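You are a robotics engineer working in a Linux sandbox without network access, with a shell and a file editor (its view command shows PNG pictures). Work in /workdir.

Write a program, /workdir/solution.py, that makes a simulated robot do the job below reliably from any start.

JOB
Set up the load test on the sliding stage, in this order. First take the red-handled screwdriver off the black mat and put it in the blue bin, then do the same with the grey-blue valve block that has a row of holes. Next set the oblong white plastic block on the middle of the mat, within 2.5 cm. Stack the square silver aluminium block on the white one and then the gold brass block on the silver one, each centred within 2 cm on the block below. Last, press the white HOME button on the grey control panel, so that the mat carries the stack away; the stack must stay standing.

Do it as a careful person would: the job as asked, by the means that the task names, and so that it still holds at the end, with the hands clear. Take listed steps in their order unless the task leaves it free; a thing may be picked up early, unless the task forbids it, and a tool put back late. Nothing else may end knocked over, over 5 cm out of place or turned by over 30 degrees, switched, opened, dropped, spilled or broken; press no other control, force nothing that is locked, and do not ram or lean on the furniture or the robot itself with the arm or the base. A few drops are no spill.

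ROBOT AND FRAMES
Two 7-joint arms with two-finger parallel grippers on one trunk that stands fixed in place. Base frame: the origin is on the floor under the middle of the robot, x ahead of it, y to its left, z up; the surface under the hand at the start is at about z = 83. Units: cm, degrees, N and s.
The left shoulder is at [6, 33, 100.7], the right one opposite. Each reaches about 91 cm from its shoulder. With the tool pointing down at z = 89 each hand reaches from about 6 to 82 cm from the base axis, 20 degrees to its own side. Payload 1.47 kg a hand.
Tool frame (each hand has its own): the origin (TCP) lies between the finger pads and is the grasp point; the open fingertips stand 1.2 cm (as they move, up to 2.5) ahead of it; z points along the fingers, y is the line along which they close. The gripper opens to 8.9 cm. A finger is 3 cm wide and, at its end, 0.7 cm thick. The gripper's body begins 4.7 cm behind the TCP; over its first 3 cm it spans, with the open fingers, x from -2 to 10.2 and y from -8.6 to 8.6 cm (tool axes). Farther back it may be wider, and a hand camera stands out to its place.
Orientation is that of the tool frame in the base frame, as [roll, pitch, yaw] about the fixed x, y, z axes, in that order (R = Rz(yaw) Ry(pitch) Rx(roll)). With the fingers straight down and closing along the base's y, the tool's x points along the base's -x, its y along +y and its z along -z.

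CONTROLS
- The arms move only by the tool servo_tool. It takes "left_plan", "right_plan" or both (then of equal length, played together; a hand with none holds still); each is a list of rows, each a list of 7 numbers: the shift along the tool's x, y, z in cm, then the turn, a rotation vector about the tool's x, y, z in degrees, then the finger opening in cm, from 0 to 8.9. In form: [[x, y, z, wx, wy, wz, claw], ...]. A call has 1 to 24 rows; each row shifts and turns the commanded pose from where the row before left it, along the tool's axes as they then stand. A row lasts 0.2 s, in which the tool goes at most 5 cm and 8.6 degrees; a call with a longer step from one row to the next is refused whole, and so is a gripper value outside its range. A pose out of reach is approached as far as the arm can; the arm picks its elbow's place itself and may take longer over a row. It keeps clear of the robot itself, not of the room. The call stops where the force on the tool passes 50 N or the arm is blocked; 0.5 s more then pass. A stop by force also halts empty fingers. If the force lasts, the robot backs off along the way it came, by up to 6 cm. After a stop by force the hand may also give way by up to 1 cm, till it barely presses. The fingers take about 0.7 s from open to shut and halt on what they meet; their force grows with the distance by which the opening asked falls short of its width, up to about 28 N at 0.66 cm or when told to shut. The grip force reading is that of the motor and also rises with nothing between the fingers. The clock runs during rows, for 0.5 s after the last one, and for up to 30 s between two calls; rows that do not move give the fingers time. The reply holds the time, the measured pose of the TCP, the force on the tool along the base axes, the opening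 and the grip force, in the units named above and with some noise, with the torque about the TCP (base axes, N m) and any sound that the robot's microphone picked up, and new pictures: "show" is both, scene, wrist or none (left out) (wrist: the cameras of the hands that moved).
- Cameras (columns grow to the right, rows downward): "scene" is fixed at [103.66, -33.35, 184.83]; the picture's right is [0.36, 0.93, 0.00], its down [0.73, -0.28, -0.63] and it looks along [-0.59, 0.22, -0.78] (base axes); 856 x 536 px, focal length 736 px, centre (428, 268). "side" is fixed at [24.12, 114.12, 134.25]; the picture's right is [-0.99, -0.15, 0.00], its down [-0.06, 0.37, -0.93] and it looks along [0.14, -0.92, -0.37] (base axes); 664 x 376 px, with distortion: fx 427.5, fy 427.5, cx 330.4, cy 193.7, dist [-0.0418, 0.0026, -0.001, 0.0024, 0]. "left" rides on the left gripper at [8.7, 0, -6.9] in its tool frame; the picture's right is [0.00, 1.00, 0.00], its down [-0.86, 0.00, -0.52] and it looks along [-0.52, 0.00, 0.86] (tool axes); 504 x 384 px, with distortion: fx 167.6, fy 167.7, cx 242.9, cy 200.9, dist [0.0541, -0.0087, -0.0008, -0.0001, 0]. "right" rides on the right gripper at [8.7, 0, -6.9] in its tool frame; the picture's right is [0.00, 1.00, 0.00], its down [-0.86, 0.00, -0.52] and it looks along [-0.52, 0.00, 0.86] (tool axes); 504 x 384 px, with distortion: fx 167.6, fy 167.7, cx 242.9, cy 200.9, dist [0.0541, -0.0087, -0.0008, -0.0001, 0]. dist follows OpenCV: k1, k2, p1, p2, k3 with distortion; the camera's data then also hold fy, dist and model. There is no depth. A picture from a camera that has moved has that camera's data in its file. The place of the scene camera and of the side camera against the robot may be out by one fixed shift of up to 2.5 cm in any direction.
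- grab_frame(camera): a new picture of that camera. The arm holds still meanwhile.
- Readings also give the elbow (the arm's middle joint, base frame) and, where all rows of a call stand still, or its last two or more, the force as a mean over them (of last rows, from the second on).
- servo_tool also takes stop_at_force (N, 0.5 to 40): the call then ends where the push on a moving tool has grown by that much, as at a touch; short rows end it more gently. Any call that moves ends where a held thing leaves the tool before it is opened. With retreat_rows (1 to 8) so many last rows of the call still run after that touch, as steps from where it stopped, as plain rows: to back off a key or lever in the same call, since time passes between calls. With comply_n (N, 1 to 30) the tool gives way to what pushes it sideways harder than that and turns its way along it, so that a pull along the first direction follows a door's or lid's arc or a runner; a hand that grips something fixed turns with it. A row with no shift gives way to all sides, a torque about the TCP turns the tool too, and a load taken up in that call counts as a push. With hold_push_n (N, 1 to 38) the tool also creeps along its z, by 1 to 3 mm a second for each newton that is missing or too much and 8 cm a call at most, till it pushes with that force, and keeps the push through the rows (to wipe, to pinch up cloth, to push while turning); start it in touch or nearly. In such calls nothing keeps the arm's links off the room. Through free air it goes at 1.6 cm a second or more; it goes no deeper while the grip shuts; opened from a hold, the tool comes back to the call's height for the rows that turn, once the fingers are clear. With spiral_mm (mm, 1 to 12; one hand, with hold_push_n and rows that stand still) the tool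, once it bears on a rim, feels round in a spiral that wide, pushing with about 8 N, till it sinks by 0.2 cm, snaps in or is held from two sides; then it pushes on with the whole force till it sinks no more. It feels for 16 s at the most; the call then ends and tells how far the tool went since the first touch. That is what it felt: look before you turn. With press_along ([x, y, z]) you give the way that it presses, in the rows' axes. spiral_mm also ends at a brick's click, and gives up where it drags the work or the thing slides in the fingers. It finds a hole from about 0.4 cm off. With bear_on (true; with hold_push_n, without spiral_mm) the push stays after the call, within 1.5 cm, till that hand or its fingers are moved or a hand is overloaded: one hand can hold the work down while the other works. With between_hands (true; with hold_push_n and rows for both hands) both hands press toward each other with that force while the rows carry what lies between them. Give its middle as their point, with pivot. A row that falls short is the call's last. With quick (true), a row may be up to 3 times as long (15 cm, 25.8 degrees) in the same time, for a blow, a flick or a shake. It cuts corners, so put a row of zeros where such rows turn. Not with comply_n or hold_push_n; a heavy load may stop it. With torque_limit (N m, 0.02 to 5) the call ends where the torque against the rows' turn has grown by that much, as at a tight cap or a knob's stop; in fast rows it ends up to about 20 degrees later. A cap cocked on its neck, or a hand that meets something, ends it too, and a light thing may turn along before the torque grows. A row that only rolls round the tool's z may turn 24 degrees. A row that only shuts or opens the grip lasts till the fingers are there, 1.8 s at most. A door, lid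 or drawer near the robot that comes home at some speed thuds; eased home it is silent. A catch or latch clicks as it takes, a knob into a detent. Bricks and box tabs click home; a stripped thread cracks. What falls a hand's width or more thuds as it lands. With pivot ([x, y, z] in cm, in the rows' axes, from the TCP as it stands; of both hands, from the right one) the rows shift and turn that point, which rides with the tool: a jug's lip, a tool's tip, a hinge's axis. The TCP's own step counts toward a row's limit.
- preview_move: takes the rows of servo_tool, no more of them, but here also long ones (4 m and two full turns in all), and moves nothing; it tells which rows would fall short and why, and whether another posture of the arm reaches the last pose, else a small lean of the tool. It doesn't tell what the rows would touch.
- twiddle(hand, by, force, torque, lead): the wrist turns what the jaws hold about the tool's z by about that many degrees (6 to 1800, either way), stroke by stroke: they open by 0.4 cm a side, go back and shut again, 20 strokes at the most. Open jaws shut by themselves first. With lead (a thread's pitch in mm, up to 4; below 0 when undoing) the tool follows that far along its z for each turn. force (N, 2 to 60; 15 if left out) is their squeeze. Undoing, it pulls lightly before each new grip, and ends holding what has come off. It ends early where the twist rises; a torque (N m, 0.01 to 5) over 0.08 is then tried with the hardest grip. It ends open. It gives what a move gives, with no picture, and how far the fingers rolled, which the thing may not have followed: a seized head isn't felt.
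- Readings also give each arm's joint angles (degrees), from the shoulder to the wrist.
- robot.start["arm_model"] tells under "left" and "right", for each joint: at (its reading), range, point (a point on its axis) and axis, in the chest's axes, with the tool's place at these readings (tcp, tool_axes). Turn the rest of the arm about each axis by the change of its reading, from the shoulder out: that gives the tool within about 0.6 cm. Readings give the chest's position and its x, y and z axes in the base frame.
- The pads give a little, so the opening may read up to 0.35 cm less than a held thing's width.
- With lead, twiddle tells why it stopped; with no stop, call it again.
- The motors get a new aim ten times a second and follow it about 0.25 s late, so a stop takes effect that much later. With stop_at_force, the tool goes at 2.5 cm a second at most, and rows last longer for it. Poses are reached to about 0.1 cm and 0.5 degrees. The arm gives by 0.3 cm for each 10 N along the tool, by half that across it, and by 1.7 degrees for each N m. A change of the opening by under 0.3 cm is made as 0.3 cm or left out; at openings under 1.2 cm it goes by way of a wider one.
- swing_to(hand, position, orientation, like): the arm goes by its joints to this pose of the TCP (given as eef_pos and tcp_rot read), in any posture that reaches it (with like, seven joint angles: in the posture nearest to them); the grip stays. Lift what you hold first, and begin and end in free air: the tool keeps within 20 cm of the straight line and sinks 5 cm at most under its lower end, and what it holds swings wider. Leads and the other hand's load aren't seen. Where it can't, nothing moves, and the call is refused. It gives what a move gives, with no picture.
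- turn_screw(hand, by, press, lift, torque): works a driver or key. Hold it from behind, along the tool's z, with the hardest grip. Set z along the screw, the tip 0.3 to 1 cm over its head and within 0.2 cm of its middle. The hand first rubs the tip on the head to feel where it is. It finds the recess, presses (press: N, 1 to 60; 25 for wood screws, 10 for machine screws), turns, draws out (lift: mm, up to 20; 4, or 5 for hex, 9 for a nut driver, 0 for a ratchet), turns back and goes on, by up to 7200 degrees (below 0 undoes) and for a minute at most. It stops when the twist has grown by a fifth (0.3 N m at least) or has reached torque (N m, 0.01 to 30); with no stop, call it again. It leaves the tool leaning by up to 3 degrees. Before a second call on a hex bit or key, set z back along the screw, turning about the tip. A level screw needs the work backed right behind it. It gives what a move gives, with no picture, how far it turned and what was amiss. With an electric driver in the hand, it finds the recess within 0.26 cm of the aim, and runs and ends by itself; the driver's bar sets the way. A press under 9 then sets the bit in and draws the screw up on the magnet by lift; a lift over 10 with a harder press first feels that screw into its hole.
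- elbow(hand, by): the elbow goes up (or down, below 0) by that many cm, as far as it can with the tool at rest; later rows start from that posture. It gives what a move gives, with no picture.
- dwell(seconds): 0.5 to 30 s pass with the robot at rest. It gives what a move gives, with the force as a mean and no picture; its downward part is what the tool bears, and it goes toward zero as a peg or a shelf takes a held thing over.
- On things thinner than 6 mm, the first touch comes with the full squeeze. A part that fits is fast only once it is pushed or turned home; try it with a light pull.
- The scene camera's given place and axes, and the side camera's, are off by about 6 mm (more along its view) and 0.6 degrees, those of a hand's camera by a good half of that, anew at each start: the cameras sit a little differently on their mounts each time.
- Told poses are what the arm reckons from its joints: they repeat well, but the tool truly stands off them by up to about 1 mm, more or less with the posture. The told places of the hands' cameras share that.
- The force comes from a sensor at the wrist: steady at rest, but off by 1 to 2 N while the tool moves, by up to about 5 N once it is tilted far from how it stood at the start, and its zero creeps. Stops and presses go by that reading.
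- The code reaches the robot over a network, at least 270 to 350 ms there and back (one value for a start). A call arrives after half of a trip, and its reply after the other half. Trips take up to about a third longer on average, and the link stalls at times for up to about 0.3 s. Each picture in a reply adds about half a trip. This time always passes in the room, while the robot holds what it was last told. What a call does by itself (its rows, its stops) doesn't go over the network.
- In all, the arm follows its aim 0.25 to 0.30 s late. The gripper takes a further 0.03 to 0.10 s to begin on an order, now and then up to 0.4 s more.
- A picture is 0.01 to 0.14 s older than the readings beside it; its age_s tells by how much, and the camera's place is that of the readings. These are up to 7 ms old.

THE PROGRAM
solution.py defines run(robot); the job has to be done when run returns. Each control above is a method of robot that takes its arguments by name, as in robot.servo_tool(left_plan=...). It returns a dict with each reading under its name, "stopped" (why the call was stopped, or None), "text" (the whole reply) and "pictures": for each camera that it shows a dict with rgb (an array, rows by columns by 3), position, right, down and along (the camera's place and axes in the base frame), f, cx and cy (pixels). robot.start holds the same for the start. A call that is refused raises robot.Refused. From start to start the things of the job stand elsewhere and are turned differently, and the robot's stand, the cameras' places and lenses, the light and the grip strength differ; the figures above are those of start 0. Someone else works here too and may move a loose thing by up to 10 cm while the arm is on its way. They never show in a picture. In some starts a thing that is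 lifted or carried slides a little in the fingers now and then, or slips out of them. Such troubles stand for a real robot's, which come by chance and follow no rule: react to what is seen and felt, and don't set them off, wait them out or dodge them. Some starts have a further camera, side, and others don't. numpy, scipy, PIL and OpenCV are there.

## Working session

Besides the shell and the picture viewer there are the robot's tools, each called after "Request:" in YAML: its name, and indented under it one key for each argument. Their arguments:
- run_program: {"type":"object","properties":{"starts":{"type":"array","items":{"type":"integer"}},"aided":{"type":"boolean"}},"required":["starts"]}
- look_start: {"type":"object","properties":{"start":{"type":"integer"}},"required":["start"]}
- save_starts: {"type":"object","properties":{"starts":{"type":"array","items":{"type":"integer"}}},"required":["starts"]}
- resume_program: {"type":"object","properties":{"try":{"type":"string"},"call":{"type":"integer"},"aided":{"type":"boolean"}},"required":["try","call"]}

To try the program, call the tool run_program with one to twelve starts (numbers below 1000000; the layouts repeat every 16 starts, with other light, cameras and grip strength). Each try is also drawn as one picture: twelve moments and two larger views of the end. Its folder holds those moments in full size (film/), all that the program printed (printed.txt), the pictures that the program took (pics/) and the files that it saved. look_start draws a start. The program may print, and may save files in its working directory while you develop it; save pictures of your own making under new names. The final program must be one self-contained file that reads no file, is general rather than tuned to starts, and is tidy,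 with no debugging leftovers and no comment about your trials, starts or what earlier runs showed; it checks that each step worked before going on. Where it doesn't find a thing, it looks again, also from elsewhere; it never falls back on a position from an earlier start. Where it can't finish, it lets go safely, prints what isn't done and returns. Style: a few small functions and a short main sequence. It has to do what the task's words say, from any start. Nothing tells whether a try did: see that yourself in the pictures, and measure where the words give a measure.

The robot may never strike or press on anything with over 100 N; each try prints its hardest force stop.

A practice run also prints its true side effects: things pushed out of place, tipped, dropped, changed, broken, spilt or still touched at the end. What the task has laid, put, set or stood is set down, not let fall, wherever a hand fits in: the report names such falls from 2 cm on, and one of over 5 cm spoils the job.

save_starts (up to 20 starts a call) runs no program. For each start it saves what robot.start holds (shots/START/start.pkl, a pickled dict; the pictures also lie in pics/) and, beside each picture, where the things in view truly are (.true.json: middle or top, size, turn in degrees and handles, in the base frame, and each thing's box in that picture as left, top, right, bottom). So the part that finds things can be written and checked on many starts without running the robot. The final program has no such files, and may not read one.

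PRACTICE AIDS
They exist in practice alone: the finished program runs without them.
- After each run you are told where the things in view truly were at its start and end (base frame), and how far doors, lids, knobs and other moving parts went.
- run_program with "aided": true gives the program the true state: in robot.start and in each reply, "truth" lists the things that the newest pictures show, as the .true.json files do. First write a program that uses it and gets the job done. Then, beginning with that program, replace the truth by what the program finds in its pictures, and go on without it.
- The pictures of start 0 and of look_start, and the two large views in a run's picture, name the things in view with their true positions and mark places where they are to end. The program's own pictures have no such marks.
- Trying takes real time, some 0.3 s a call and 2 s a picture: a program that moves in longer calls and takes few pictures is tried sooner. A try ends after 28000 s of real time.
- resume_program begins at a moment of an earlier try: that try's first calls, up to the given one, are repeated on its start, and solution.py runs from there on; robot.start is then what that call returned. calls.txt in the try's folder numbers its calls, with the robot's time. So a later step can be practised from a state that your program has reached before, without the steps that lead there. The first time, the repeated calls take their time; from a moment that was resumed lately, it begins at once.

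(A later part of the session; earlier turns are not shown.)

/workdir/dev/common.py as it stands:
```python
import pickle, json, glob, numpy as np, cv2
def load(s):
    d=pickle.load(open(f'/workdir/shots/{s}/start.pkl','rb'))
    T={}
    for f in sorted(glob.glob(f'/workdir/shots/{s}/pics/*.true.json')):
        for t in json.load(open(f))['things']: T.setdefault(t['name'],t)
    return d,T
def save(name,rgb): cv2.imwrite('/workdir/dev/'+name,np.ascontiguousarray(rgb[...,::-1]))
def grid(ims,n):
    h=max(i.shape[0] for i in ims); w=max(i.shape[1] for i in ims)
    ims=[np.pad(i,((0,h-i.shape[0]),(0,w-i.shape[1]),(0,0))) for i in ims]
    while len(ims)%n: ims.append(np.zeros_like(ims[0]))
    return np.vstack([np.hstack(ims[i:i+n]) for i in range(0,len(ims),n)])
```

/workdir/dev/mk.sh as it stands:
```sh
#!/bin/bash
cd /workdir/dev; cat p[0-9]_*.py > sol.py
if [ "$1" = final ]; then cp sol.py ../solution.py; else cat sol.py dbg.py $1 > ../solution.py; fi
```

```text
truly, at the start (base frame, cm): screwdriver middle [71.5, 11.2, 92.6], turned -90.0 degrees; parts bin middle [35.4, 33.8, 86.7], turned -152.0 degrees; valve block middle [61.5, 13.2, 93.5], turned -90.0 degrees; nylon test block middle [31.9, 2.5, 85.0], turned -161.0 degrees; black mat top [69.5, 21.2, 91.5], turned -90.0 degrees; aluminium test block middle [31.7, 13.1, 85.0], turned -73.0 degrees; brass test block middle [54.5, 0.5, 84.7], turned -67.0 degrees; home button middle [32.0, -42.0, 89.6], slid to -0.0 (shut 0.0, open 0.4); teach button middle [37.0, -33.0, 89.6], slid to -0.0 (shut 0.0, open 0.4); jog left button middle [32.0, -33.0, 89.6], slid to -0.0 (shut 0.0, open 0.4); recall button middle [37.0, -37.5, 89.6], slid to -0.0 (shut 0.0, open 0.4); jog right button middle [32.0,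 -37.5, 89.6], slid to -0.0 (shut 0.0, open 0.4); reset button middle [37.0, -42.0, 89.6], slid to -0.0 (shut 0.0, open 0.4); 8 mm hex key middle [60.5, -11.0, 83.8], turned -88.0 degrees; 7 mm hex key middle [61.0, -11.9, 83.8], turned -88.0 degrees; hex key holder middle [63.4, -14.6, 84.2], turned -88.0 degrees
truly, at the end (base frame, cm): screwdriver middle [35.2, 33.0, 84.4], turned -90.0 degrees; parts bin middle [35.4, 33.8, 86.7], turned -152.0 degrees; valve block middle [36.7, 30.7, 86.2], turned -174.0 degrees; nylon test block middle [69.7, 69.5, 93.5], turned 89.0 degrees; black mat top [69.5, 69.2, 91.5], turned -90.0 degrees; aluminium test block middle [69.7, 69.7, 97.5], turned 89.0 degrees; brass test block middle [70.2, 69.7, 101.2], turned -90.0 degrees; home button middle [32.0, -42.0, 89.6], slid to -0.0 (shut 0.0, open 0.4); emergency stop middle [33.0, -53.0, 91.1], slid to 0.0 (shut 0.0, open 0.8); cycle button middle [32.0, -46.5, 89.6], slid to -0.0 (shut 0.0, open 0.4); speed selector middle [37.2, -47.2, 90.1], turned to 0.0 degrees (shut 0.0, open 60.0); reset button middle [37.0, -42.0, 89.6], slid to -0.0 (shut 0.0, open 0.4); jog right button middle [32.0, -37.5, 89.6], slid to -0.0 (shut 0.0, open 0.4); stage power switch middle [42.2, -53.0, 90.1], turned to 60.0 degrees (shut 0.0, open 60.0); recall button middle [37.0, -37.5, 89.6], slid to -0.0 (shut 0.0, open 0.4); jog left button middle [32.0, -33.0, 89.6], slid to -0.0 (shut 0.0, open 0.4)
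truly, parts that move: home button slides from 0 (shut) to 4 (open) mm: -0 at the start, -0 to 3.3 on the way, -0 at the end; teach button slides from 0 (shut) to 4 (open) mm: -0 at the start, -0 to -0 on the way, -0 at the end; jog left button slides from 0 (shut) to 4 (open) mm: -0 at the start, -0 to -0 on the way, -0 at the end; recall button slides from 0 (shut) to 4 (open) mm: -0 at the start, -0 to -0 on the way, -0 at the end; jog right button slides from 0 (shut) to 4 (open) mm: -0 at the start, -0 to -0 on the way, -0 at the end; reset button slides from 0 (shut) to 4 (open) mm: -0 at the start, -0 to -0 on the way, -0 at the end; speed selector turns from 0 (shut) to 60 (open) degrees: 0 at the start, 0 to 0 on the way, 0 at the end; cycle button slides from 0 (shut) to 4 (open) mm: -0 at the start, -0 to -0 on the way, -0 at the end

start 716: the program ran to its end; ended at 447 s after 122 calls; force stops 0; side effects: none; picture: runs/020_start716/film.png
truly, at the start (base frame, cm): screwdriver middle [71.5, 11.2, 92.6], turned -90.0 degrees; parts bin middle [51.1, 42.3, 86.7], turned -136.0 degrees; valve block middle [61.5, 13.2, 93.5], turned -90.0 degrees; nylon test block middle [52.0, -28.6, 85.0], turned 12.0 degrees; black mat top [69.5, 21.2, 91.5], turned -90.0 degrees; aluminium test block middle [46.8, -8.8, 85.0], turned -146.0 degrees; brass test block middle [43.1, 12.1, 84.7], turned 76.0 degrees; home button middle [32.0, -42.0, 89.6], slid to -0.0 (shut 0.0, open 0.4); jog left button middle [32.0, -33.0, 89.6], slid to -0.0 (shut 0.0, open 0.4); teach button middle [37.0, -33.0, 89.6], slid to -0.0 (shut 0.0, open 0.4); linear stage middle [69.8, 51.4, 86.7], turned -90.0 degrees; jog right button middle [32.0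, -37.5, 89.6], slid to -0.0 (shut 0.0, open 0.4); recall button middle [37.0, -37.5, 89.6], slid to -0.0 (shut 0.0, open 0.4); reset button middle [37.0, -42.0, 89.6], slid to -0.0 (shut 0.0, open 0.4); cycle button middle [32.0, -46.5, 89.6], slid to -0.0 (shut 0.0, open 0.4); speed selector middle [37.2, -47.2, 90.1], turned to 0.0 degrees (shut 0.0, open 60.0)
truly, at the end (base frame, cm): screwdriver middle [51.9, 41.7, 84.5], turned -74.0 degrees; parts bin middle [51.2, 42.4, 86.7], turned -136.0 degrees; valve block middle [47.1, 44.6, 85.4], turned -75.0 degrees; nylon test block middle [69.8, 69.2, 93.5], turned 92.0 degrees; black mat top [69.5, 69.2, 91.5], turned -90.0 degrees; aluminium test block middle [70.0, 69.2, 97.5], turned -90.0 degrees; brass test block middle [70.3, 69.4, 101.2], turned 179.0 degrees; home button middle [32.0, -42.0, 89.6], slid to -0.0 (shut 0.0, open 0.4); emergency stop middle [33.0, -53.0, 91.1], slid to 0.0 (shut 0.0, open 0.8); cycle button middle [32.0, -46.5, 89.6], slid to -0.0 (shut 0.0, open 0.4); speed selector middle [37.2, -47.2, 90.1], turned to 0.0 degrees (shut 0.0, open 60.0); reset button middle [37.0, -42.0, 89.6], slid to -0.0 (shut 0.0, open 0.4); jog right button middle [32.0, -37.5, 89.6], slid to -0.0 (shut 0.0, open 0.4); stage power switch middle [42.2, -53.0, 90.1], turned to 60.0 degrees (shut 0.0, open 60.0); recall button middle [37.0, -37.5, 89.6], slid to -0.0 (shut 0.0, open 0.4); jog left button middle [32.0, -33.0, 89.6], slid to -0.0 (shut 0.0, open 0.4)
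truly, parts that move: home button slides from 0 (shut) to 4 (open) mm: -0 at the start, -0 to 3.3 on the way, -0 at the end; jog left button slides from 0 (shut) to 4 (open) mm: -0 at the start, -0 to -0 on the way, -0 at the end; teach button slides from 0 (shut) to 4 (open) mm: -0 at the start, -0 to -0 on the way, -0 at the end; jog right button slides from 0 (shut) to 4 (open) mm: -0 at the start, -0 to -0 on the way, -0 at the end; recall button slides from 0 (shut) to 4 (open) mm: -0 at the start, -0 to -0 on the way, -0 at the end; reset button slides from 0 (shut) to 4 (open) mm: -0 at the start, -0 to -0 on the way, -0 at the end; cycle button slides from 0 (shut) to 4 (open) mm: -0 at the start, -0 to -0 on the way, -0 at the end; speed selector turns from 0 (shut) to 60 (open) degrees: 0 at the start, 0 to 0 on the way, 0 at the end
```

View /workdir/runs/020_start713/film.png

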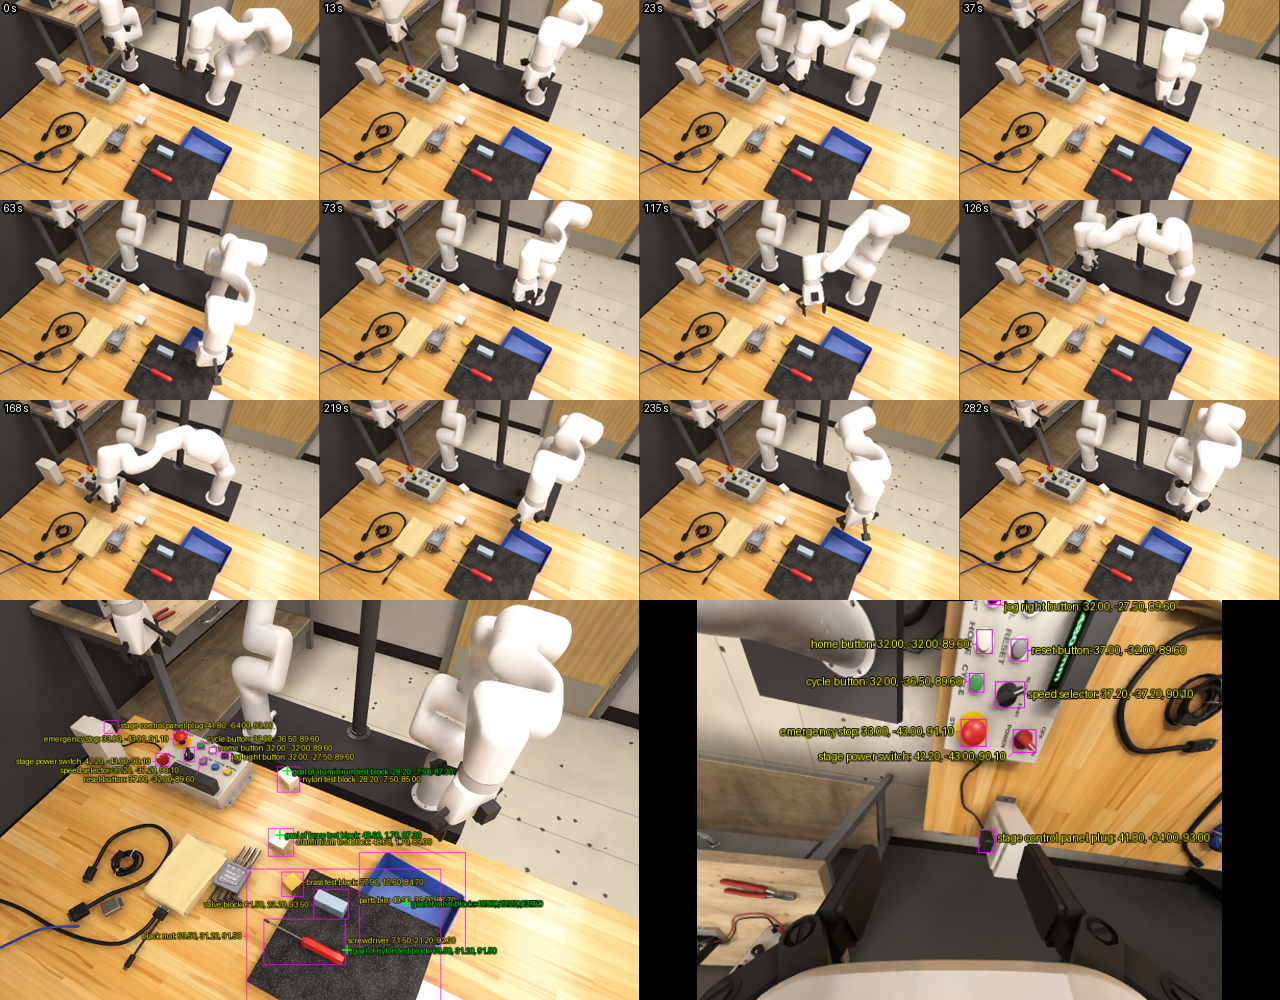

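```bash
cd /workdir; ls runs/020_start713 runs/020_start713/pics | head -80; cat dev/dbg.py; cat dev/vw.py; cat dev/t7.py
```

```text
runs/020_start713:
calls.txt
film
film.png
pics
printed.txt
solution.py

runs/020_start713/pics:
000_left.json
000_left.png
000_right.json
000_right.png
000_scene.json
000_scene.png
000_side.json
000_side.png
006_right.json
006_right.png
009_right.json
009_right.png
011_right.json
011_right.png
014_left.json
014_left.png
017_left.json
017_left.png
019_left.json
019_left.png
022_left.json
022_left.png
024_left.json
024_left.png
028_left.json
028_left.png
032_left.json
032_left.png
035_left.json
035_left.png
038_left.json
038_left.png
041_left.json
041_left.png
044_left.json
044_left.png
047_left.json
047_left.png
049_left.json
049_left.png
052_left.json
052_left.png
055_left.json
055_left.png
057_left.json
057_left.png
060_left.json
060_left.png


# ================================================================ dev logging
import pickle as _pk, time as _tm, traceback as _tb
np.set_printoptions(precision=2, suppress=True, linewidth=170)
_N = {'mat': 'black mat', 'bin': 'parts bin', 'screwdriver': 'screwdriver', 'valve': 'valve block', 'white': 'nylon test block', 'silver': 'aluminium test block', 'brass': 'brass test block'}
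_T, _LOG, _VIEWS, _NOW = {}, open('log.txt', 'w'), [], [0]
def _log(*a): print(f'[{_NOW[0]:.0f}]', *a, file=_LOG, flush=True)
def _tc(n):
    t = _T.get(_N[n])
    if t is None: return None
    if n == 'mat': return np.array(t['top']) - [0, 0, .5], 0
    c, y = np.array(t['centre'], float), t['yaw'] + (90 if n == 'bin' else 0)
    if n == 'screwdriver': c = c - 4.8 * turn(2, y)[:, 0]
    return c, y
def _err(n, b):
    t = _tc(n)
    if t is None: return b.centre
    return f"{b.centre - t[0]} {wrapped(b.yaw - t[1], 360 if n == 'screwdriver' else 90 if n in ('silver', 'brass') else 180):.0f}"
_play = Arm.play
def _p(self, rows, **o):
    try: return _play(self, rows, **o)
    finally:
        r = self.reply; _NOW[0] = r['time_s']
        for t in (r.get('truth') or []): _T[t['name']] = t
        if 0:
            t = _T[_N[self.holding]]; tcp, tool = self.frame(); _log('    held', len(rows), (t['centre'] - tcp) @ tool, 'tilt', t.get('tilt'), 'z', tcp[2], any(x['name'] == t['name'] for x in r['truth']))
        if r['stopped']: _log('  stop:', r['stopped'][15:75], self.pose(), 'F', self.reading('wrist_force'), 'gap', self.reading('finger_gap'))
Arm.play = _p
_look = Arm.look
def _l(self):
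    v = _look(self); _VIEWS.append(dict(pic=v.picture, tcp=v.tcp, tool=v.tool, gap=v.gap, side=self.side, load=[tuple(b) for b in self.load()], shift=self.camera_shift, truth=dict(_T), t=_NOW[0]))
    _log(f'  view {len(_VIEWS) - 1}', self.side, self.pose().round(), self.reading('joint angles').round(), 'el', self.reading('elbow')[2].round()); return v
Arm.look = _l
_cands = candidates
def candidates(cell, views, name):
    out = list(_cands(cell, views, name)); s = sorted(out, key=lambda x: -x[0])
    if not s or s[0][0] == 2: return out
    far = [x for x in s if apart(x[1], s[0][1]) > 2.5][:1]
    _log(f'  see {name} n={len(views)}', ' | '.join(f'{q:.2f} {_err(name, b)}' + ('' if tuple(b.size) == SIZES[name] else f' {b.size}') for q, b in s[:1] + far)); return out
def _wrap(name, show):
    f = globals()[name]
    def g(*a, **k):
        t0 = _tm.process_time(); r = f(*a, **k); _log(name, show(r, *a), f'({_tm.process_time() - t0:.0f}s)'); return r
    globals()[name] = g
_wrap('plan_grip', lambda r, arm, th, n, goal: f'{arm.side} {n} {r[0]:.2f} {r[1][1][:3] - th[n].centre} {r[1][1][3:]} back {(r[1][0] - r[1][1])[:3]} open {r[2]:.1f}')
_wrap('plan_set_down', lambda r, arm, *a: f'{arm.holding} {r[0]:.2f} rest {r[1][-1]} low {r[1][1] - r[1][-1]}')
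_wrap('check_grip', lambda r, arm, v: f'{r} held {arm.held.centre} err {_err(arm.holding, arm.held.carried(v.tcp, v.tool))}')
_wrap('take', lambda r, cell, arm, n, g: f"{n} gap {arm.reading('finger_gap')} F {arm.reading('finger_force')}")
_wrap('find_panel', lambda r, *a: f'{r.centre} {r.yaw:.0f}')
_wrap('camera_shift', lambda r, *a: r)
_wrap('white_balance', lambda r, *a: r)
_wrap('survey', lambda r, *a: '')
_run = run
def run(robot):
    try: _run(robot)
    except Exception: _tb.print_exc(file=_LOG); print(_tb.format_exc()[-600:])
    finally: _pk.dump(_VIEWS, open('views.pkl', 'wb')); _log('end', _tm.process_time())
import pickle,sys
from common import *
from sol import *
np.set_printoptions(precision=2,suppress=True,linewidth=170)
NAMES={'mat':'black mat','bin':'parts bin','screwdriver':'screwdriver','valve':'valve block','white':'nylon test block','silver':'aluminium test block','brass':'brass test block'}
def tbox(n,T):
    t=T[NAMES[n]]
    if n=='mat': return Box.upright(np.array(t['top'])-[0,0,.5],SIZES[n],0)
    b=Box.upright(t['centre'],SIZES[n],t['yaw']+(90 if n=='bin' else 0))
    if n=='screwdriver': b=b._replace(centre=b.centre-4.8*b.axes[:,0])
    return b
def raws(run):
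    R=pickle.load(open(glob.glob(f'/workdir/runs/{run}*/views.pkl')[0],'rb'))
    import types
    for side,part in (('right',R[:3]),('left',R[3:8])):
        g=white_balance([types.SimpleNamespace(rgb=cv2.GaussianBlur(r['pic']['rgb'].astype(np.float32)/255,(0,0),.9)) for r in part])
        sh=R[8]['shift'] if side=='left' and len(R)>8 else None
        for r in R:
            if r['side']==side: r['gains']=g
        if sh is not None:
            for r in part: r['shift']=sh
    return R
def mkview(r,load=True): return View(r['pic'],r['tcp'],r['tool'],r['gap'],r['shift'],r['gains'],[Box(*b) for b in r['load']] if load else [])
def draw(v,boxes,k=2,crop=None):
    im=cv2.resize((255*(v.picture['rgb']/255.)**0.8).astype(np.uint8),None,fx=k,fy=k,interpolation=cv2.INTER_CUBIC)
    for b,c in boxes:
        for p in v.pixels(b.outline(0.4)): cv2.circle(im,tuple(int(x) for x in (p+0.5)*k),1,c,-1)
    return im
if __name__=='__main__':
    R=raws(sys.argv[1]); ims=[]
    for i in map(int,sys.argv[2:]):
        r=R[i]; v=mkview(r)
        im=draw(v,[(tbox(n,r['truth']),(0,255,0)) for n in NAMES if NAMES[n] in r['truth'] and n!='mat' and not r['load']]+[(b,(255,0,255)) for b in v.load],k=1.25)
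        cv2.putText(im,str(i),(5,20),0,.7,(255,255,0),2); ims.append(im)
    save('z.png',grid(ims,3))
from vw import *
import os
for d in sorted(glob.glob('/workdir/runs/*/views.pkl')):
    run=d.split('/')[-2]
    if run<'008' or run[:3]=='012' or (len(sys.argv)>1 and run[:3] not in sys.argv[1:]): continue
    R=pickle.load(open(d,'rb')); last={}; out=[]
    for i,r in enumerate(R):
        for n in list(GOALS)+['bin']:
            t=r['truth'].get(NAMES[n])
            if not t: continue
            c=np.array(t['centre'])
            if n in last and 0.8<np.linalg.norm(c-last[n])<12 and not r['load'] and abs(c[2]-last[n][2])<1: out.append(f"{n}@{i} {np.linalg.norm(c-last[n]):.1f}")
            if t.get('tilt',0)>8 and not r['load'] and f'{n} tilt' not in ''.join(out): out.append(f"{n} tilt {t['tilt']}@{i}")
            last[n]=c
    if out: print(run,out)
```

```bash
cd /workdir/dev && cp -r ../solution.py final_v1.py && mkdir -p bak020 && cp p[0-9]_*.py bak020/ && ./mk.sh && cat t2.py t6.py t9.py t10.py | head -150; ls
```

```text
from t1 import *
import types
def tthings(s):
    T=dict(load(s)[1])
    for k in (16,32,48,64,80):
        try:
            for n,v in load(s+k)[1].items(): T.setdefault(n,v)
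        except FileNotFoundError: pass
    th={}
    for n in NAMES:
        if NAMES[n] in T: th[n]=tbox(n,T)
    th['mat']=Box.upright(th['mat'].centre,SIZES['mat'],0)
    th['panel']=Box.upright(th['mat'].centre*[1,1,0]+[-37.5,-63.2,BUTTON_TOP],(2,2,0),0)
    return th
def fakearm(s,side='left'):
    return Arm(types.SimpleNamespace(start=load(s)[0]),side)
if __name__=='__main__':
  print(len(hand_points(np.array(5.))))
  for s in map(int,sys.argv[1:]):
    th=tthings(s); arm=fakearm(s)
    for n in list(GOALS)[:int(os.environ.get('N',5))]:
        t0=time.time()
        goal={'screwdriver':np.r_[th['bin'].centre[:2],95],'valve':np.r_[th['bin'].centre[:2],95]}.get(n,np.r_[th['mat'].centre[:2],{'white':98.5,'silver':102.5,'brass':106}.get(n,0)])
        c,way,op=plan_grip(arm,th,n,goal)
        g=way[1]; print(s,n,f'{c:.2f}','grip',g[:3]-th[n].centre,g[3:],'skew',wrapped(g[3]-th[n].yaw,90).round(),'back',(way[0]-g)[:3],f'open {op:.1f}',round(time.time()-t0,1))
        if c>1: r=plan_grip(fakearm(s,'right'),th,n,np.array([40,0,92])); print('      right',round(r[0],2),r[1][1][3:],(r[1][0]-r[1][1])[:3])
        box=th.pop(n)
        if GOALS[n]=='bin':
            arm.holding=n; arm.held=box.turned(wrapped(g[3]-box.yaw,90)).seen_from(g[:3],tool_axes(g)); arm.reply=dict(arm.reply,left_finger_gap=box.size[1])
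            b=th['bin']; t0=time.time()
            import sol; f=plan_set_down; K=[]; sol.plan_set_down=lambda *a,**k:(K.append(f(*a,**k)),K[-1])[1]; plan_delivery(arm,th); c,way=K[0]
            th[n]=arm.held.carried(way[-1,:3],tool_axes(way[-1])); arm.holding=None
            print('     put',f'{c:.2f}',(th[n].centre-b.centre)@b.axes,wrapped(th[n].yaw-b.yaw).round(),'low',way[1]-way[-1],'drop',round(th[n].foot-BIN_FLOOR,2),round(time.time()-t0,1)); th[n]=Box.upright([*th[n].centre[:2],BIN_FLOOR+th[n].size[2]/2],th[n].size,th[n].yaw)
from vw import *
import types
for run in sys.argv[1:]:
    R=raws(run); V=[mkview(r) for r in R[3:11]]; T=R[10]['truth']
    cell=types.SimpleNamespace(things={},lost={})
    identify(cell,V,['mat']); identify(cell,V,['bin'])
    out=[]
    for n in GOALS:
        S=sorted(candidates(cell,V,n),key=lambda s:-s[0]); t=tbox(n,T)
        out.append(f"{n} {max([q for q,b in S if apart(b,t)<2],default=0):.2f}/{max([q for q,b in S if apart(b,t)>=2],default=0):.2f}")
    print(run,R[3]['gains'],*out)
from vw import *
rows={n:[] for n in ('screwdriver','sd_bin','valve','valve_bin','bin')}
for d in sorted(glob.glob('/workdir/runs/*/views.pkl')):
    run=d.split('/')[-2]
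    if run<'008' or run[:3]=='012': continue
    R=raws(run)[:40]
    for r in R[3:]:
        if r['load'] or r['side']!='left': continue
        T=r['truth']
        if NAMES['bin'] not in T or NAMES['mat'] not in T: continue
        v=None
        for n in ('screwdriver','valve','bin'):
            if NAMES[n] not in T: continue
            b=tbox(n,T); face=b.at(TOP_FACE)
            if np.linalg.norm(b.centre-r['tcp'])>22: continue
            v=v or mkview(r)
            occ=[p for m in ('bin','mat','valve') if m!=n and NAMES[m] in T for p in solids(m,tbox(m,T))]
            w=v.weight(face,occ)>0
            if w.mean()<.6: continue
            lab=v.coloured(face,lambda L,a,b:np.stack([L,a,b],-1))[w]
            k=n if n=='bin' or b.centre[2]>90 else {'screwdriver':'sd_bin','valve':'valve_bin'}[n]
            rows[k].append(np.median(lab,0))
for k,v in rows.items():
    print(k,len(v)); print(np.percentile(v,[0,2,10,50,90,98,100],axis=0).T.round())
from vw import *
import re
true={n:[] for n in GOALS}; false={n:[] for n in GOALS}
for run in sys.argv[1:]:
    R=raws(run); L=open(f'/workdir/runs/{run}/log.txt').read().split('\n')
    done=set()
    for a,b,c in zip(L,L[1:],L[2:]):
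        m=re.search(r'view (\d+) left',a); k=re.search(r'see (\w+) n=1',b)
        if not(m and k and 'plan_grip' in c) or k[1] in done or k[1] not in GOALS: continue
        n=k[1]; done.add(n); r=R[int(m[1])]; T=r['truth']; v=mkview(r)
        th={q:tbox(q,T) for q in NAMES if NAMES[q] in T}
        if n not in th: continue
        true[n].append(match([v],n,th[n],obstacles(th,n))[0])
        for q in GOALS:
            S=[s for s,bx in sightings([v],q,SIZES[q],th[n].foot,around(th[n],14),obstacles(th,*GOALS),count=3) if all(apart(bx,th[o])>3 and not overlap(bx,th[o]) for o in GOALS if o in th)]
            false[q].append(max(S,default=0))
for n in GOALS: print(n,len(true[n]),'true',np.percentile(true[n],[0,10,50]).round(2),'false',np.percentile(false[n],[50,90,98,100]).round(2))
a.txt
b.txt
b1.py
b2.py
b3.py
b4.py
b5.py
b6.py
b7.py
b8.py
b9.py
bak017
bak020
c1.pkl
c2.pkl
cal.py
col.py
common.py
data.py
dbg.py
e1.py
e2.py
e3.py
e4.py
explore_lib.py
f1.pkl
final_v1.py
fk.py
geo.py
lay.py
m1.py
mk.sh
p1_geometry.py
p2_vision.py
p3_arm.py
p4_plan.py
p5_find.py
p6_job.py
sc0.png
sc1.png
sc2.png
sc3.png
sd.png
sol.py
sub.py
t1.py
t10.py
t2.py
t3.py
t4.py
t5.py
t6.py
t7.py
t8.py
t9.py
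tr.py
vis0.py
vw.py
w0.png
wb.py
wb2.py
x1.py
z.png
z2.png
zm.py
zz.py
```

Request:
run_program:
  starts: [713]
  aided: true

```text
start 713: the program ran to its end; ended at 278 s after 51 calls; force stops 0; side effects: none; picture: runs/021_start713/film.png
truly, at the start (base frame, cm): screwdriver middle [71.5, 21.2, 92.6], turned -90.0 degrees; parts bin middle [49.9, 39.2, 86.7], turned 172.0 degrees; valve block middle [61.5, 23.2, 93.5], turned -90.0 degrees; nylon test block middle [28.2, -7.5, 85.0], turned 67.0 degrees; black mat top [69.5, 31.2, 91.5], turned -90.0 degrees; aluminium test block middle [48.6, 1.7, 85.0], turned 86.0 degrees; brass test block middle [57.9, 10.6, 84.7], turned -20.0 degrees; home button middle [32.0, -32.0, 89.6], slid to -0.0 (shut 0.0, open 0.4); teach button middle [37.0, -23.0, 89.6], slid to -0.0 (shut 0.0, open 0.4); jog left button middle [32.0, -23.0, 89.6], slid to -0.0 (shut 0.0, open 0.4); recall button middle [37.0, -27.5, 89.6], slid to -0.0 (shut 0.0, open 0.4); jog right button middle [32.0, -27.5, 89.6], slid to -0.0 (shut 0.0, open 0.4); reset button middle [37.0, -32.0, 89.6], slid to -0.0 (shut 0.0, open 0.4); speed selector middle [37.2, -37.2, 90.1], turned to 0.0 degrees (shut 0.0, open 60.0); cycle button middle [32.0, -36.5, 89.6], slid to -0.0 (shut 0.0, open 0.4); emergency stop middle [33.0, -43.0, 91.1], slid to 0.0 (shut 0.0, open 0.8)
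truly, at the end (base frame, cm): screwdriver middle [71.5, 21.2, 92.6], turned -90.0 degrees; parts bin middle [49.9, 39.2, 86.7], turned 172.0 degrees; valve block middle [61.5, 23.2, 93.5], turned -90.0 degrees; nylon test block middle [28.2, -7.5, 85.0], turned 67.0 degrees; black mat top [69.5, 31.2, 91.5], turned -90.0 degrees; aluminium test block middle [48.6, 1.7, 85.0], turned 86.0 degrees; brass test block middle [57.9, 10.6, 84.7], turned -20.0 degrees; home button middle [32.0, -32.0, 89.6], slid to -0.0 (shut 0.0, open 0.4); emergency stop middle [33.0, -43.0, 91.1], slid to 0.0 (shut 0.0, open 0.8); cycle button middle [32.0, -36.5, 89.6], slid to -0.0 (shut 0.0, open 0.4); speed selector middle [37.2, -37.2, 90.1], turned to 0.0 degrees (shut 0.0, open 60.0); stage power switch middle [42.2, -43.0, 90.1], turned to 60.0 degrees (shut 0.0, open 60.0); stage control panel plug middle [41.8, -64.0, 93.0], turned -90.0 degrees; reset button middle [37.0, -32.0, 89.6], slid to -0.0 (shut 0.0, open 0.4); jog right button middle [32.0, -27.5, 89.6], slid to -0.0 (shut 0.0, open 0.4); socket head screw middle [65.8, 36.6, 90.8], turned -90.0 degrees
truly, parts that move: home button slides from 0 (shut) to 4 (open) mm: -0 at the start, -0 to -0 on the way, -0 at the end; teach button slides from 0 (shut) to 4 (open) mm: -0 at the start, -0 to -0 on the way, -0 at the end; jog left button slides from 0 (shut) to 4 (open) mm: -0 at the start, -0 to -0 on the way, -0 at the end; recall button slides from 0 (shut) to 4 (open) mm: -0 at the start, -0 to -0 on the way, -0 at the end; jog right button slides from 0 (shut) to 4 (open) mm: -0 at the start, -0 to -0 on the way, -0 at the end; reset button slides from 0 (shut) to 4 (open) mm: -0 at the start, -0 to -0 on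 the way, -0 at the end; speed selector turns from 0 (shut) to 60 (open) degrees: 0 at the start, 0 to 0 on the way, 0 at the end; cycle button slides from 0 (shut) to 4 (open) mm: -0 at the start, -0 to -0 on the way, -0 at the end
Not done (the valve could not be found): the screwdriver is not in its place, the valve is not in its place, the white is not in its place, the silver is not in its place, the brass is not in its place, the stack has not been sent away standing
```

```bash
cd /workdir/dev && grep -v "view " ../runs/021_start713/log.txt | head -70; python3 vw.py 021_start713 3 4 5 6 7 8 9 10 11; python3 t9.py
```

```text
[18] camera_shift [0.18 0.05 0.13] (0s)
[18] white_balance [1.   1.07 1.13] (0s)
[42] camera_shift [ 0.01  0.09 -0.67] (0s)
[42] white_balance [1.15 1.09 1.  ] (0s)
[42] find_panel [ 32.   -31.75  90.  ] 0 (2s)
[42]   see mat n=8 0.84 [0.05 0.09 0.  ] -1 | 0.48 [-13.12   0.66   0.  ] -5
[42]   see bin n=8 1.09 [-0.02 -0.14  0.05] -0 | 0.72 [ 2.95 -4.03  0.05] 89
[81]   see mat n=11 1.02 [-0.03  0.12  0.  ] -1 | 0.51 [-0.19 -3.98  0.  ] 0
[81]   see bin n=11 1.19 [-0.07 -0.05  0.05] -0 | 0.65 [ 2.89 -4.02  0.05] 89
[81]   see screwdriver n=11 0.94 [-0.16  0.17  0.  ] -2 | 0.11 [ 1.85 -2.87 -0.  ] 52
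[81]   see valve n=11 0.10 [-32.59 -30.05  -8.5 ] -25 | 0.04 [-35.71 -31.29  -8.5 ] 67
[81]   see white n=11 1.15 [-0.16  0.13  0.  ] 1 | 0.60 [20.08  9.19  0.  ] -68
[81]   see silver n=11 1.05 [-0.11  0.15  0.  ] 0 | 0.29 [14.79 -6.74  0.  ] 8
[81]   see brass n=11 1.01 [-0.3   0.07  0.05] 0 | 0.81 [-9.39 -8.85  0.05] 16
[81]   see valve n=11 0.12 [-32.53 -30.8   -4.5 ] -24 | 0.06 [-14.45 -22.68  -4.5 ] -6
[135]   see mat n=14 1.11 [-0.1   0.17  0.  ] -1 | 0.48 [-0.18 -3.57  0.  ] 0
[135]   see bin n=14 1.15 [-0.   -0.09  0.05] -1 | 0.63 [ 2.91 -4.04  0.05] 89
[135]   see screwdriver n=14 1.01 [-0.31  0.24  0.  ] -7 | 0.12 [ 1.85 -2.8  -0.  ] 52
[135]   see white n=14 1.24 [-0.14  0.11  0.  ] -0 | 0.12 [-8.54  2.47  0.  ] -69
[135]   see silver n=14 1.10 [-0.07  0.13  0.  ] 0 | 0.03 [12.48 -6.91  0.  ] 5
[135]   see brass n=14 1.06 [-0.28  0.07  0.05] 0 | 0.84 [-9.34 -8.9   0.05] 17
[135]   see valve n=14 0.08 [-32.58 -30.06  -8.5 ] -25 | 0.03 [-15.54 -22.81  -4.5 ] -3
[135]   see valve n=14 0.08 [-32.58 -30.06  -8.5 ] -25 | 0.03 [-15.54 -22.81  -4.5 ] -3
[182]   see mat n=17 1.09 [-0.1   0.17  0.  ] -1 | 0.47 [-0.18 -3.6   0.  ] 1
[182]   see bin n=17 1.13 [-0.02 -0.05  0.05] -1 | 0.66 [ 2.91 -4.01  0.05] 89
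[182]   see screwdriver n=17 0.98 [-0.24  0.19  0.  ] -7 | 0.14 [ 1.81 -2.67 -0.  ] 52
[182]   see white n=17 1.29 [-0.19  0.15  0.  ] -0 | 0.11 [-8.56  2.31  0.  ] -68
[182]   see silver n=17 1.11 [-0.13  0.12  0.  ] 0 | -0.00 [12.44 -6.87  0.  ] 3
[182]   see brass n=17 1.05 [-0.28  0.07  0.05] 0 | 0.87 [-9.41 -8.76  0.05] 16
[182]   see valve n=17 0.04 [-32.63 -30.01  -8.5 ] -25 | 0.03 [-14.3  -22.72  -4.5 ] -5
[182]   see valve n=17 0.04 [-32.63 -30.01  -8.5 ] -25 | 0.03 [-14.28 -22.71  -4.5 ] -5
[233]   see mat n=20 1.19 [-0.1   0.11  0.  ] -1 | 0.50 [2.89 0.01 0.  ] -1
[233]   see bin n=20 1.19 [-0.05  0.03  0.05] -0 | 0.70 [ 2.89 -3.82  0.05] 90
[233]   see screwdriver n=20 1.15 [-0.17  0.18  0.  ] 0 | 0.01 [-1.2  -8.27  0.  ] -173
[233]   see white n=20 1.29 [-0.19  0.15  0.  ] -0 | 0.11 [-8.55  2.29  0.  ] -68
[233]   see silver n=20 1.11 [-0.13  0.12  0.  ] 0 | 0.00 [12.45 -6.85  0.  ] 3
[233]   see brass n=20 1.07 [-0.33  0.09  0.05] 0 | 0.88 [-9.35 -8.78  0.05] 16
[233]   see valve n=20 0.13 [-0.29  0.    0.  ] -1 | 0.04 [-32.63 -30.01  -8.5 ] -25
[233]   see valve n=20 0.13 [-0.29  0.    0.  ] -1 | 0.04 [-32.63 -30.01  -8.5 ] -25
[278] end 228.125133073
screwdriver 192
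[[19. 20. 30. 45. 59. 65. 68.]
 [27. 32. 37. 45. 55. 62. 67.]
 [17. 21. 24. 30. 38. 45. 48.]]
sd_bin 124
[[ 28.  28.  32.  41.  53.  59.  66.]
 [ 14.  28.  37.  46.  53.  59.  64.]
 [-38.   8.  18.  26.  33.  38.  41.]]
valve 327
[[ 31.  37.  41.  58.  84.  94. 100.]
 [ -7.  -6.  -5.  -4.  -3.  -2.   0.]
 [-10.  -9.  -7.  -5.  -1.   1.   7.]]
valve_bin 70
[[ 48.  53.  55.  69.  87.  98.  99.]
 [ -8.  -7.  -5.  -4.  -3.  -3.  -3.]
 [-10. -10.  -9.  -7.  -4.  -2.  -1.]]
bin 200
[[ 10.  16.  20.  27.  39.  49.  54.]
 [  7.   8.   9.  11.  14.  15.  16.]
 [-49. -44. -39. -32. -25. -21. -19.]]
```

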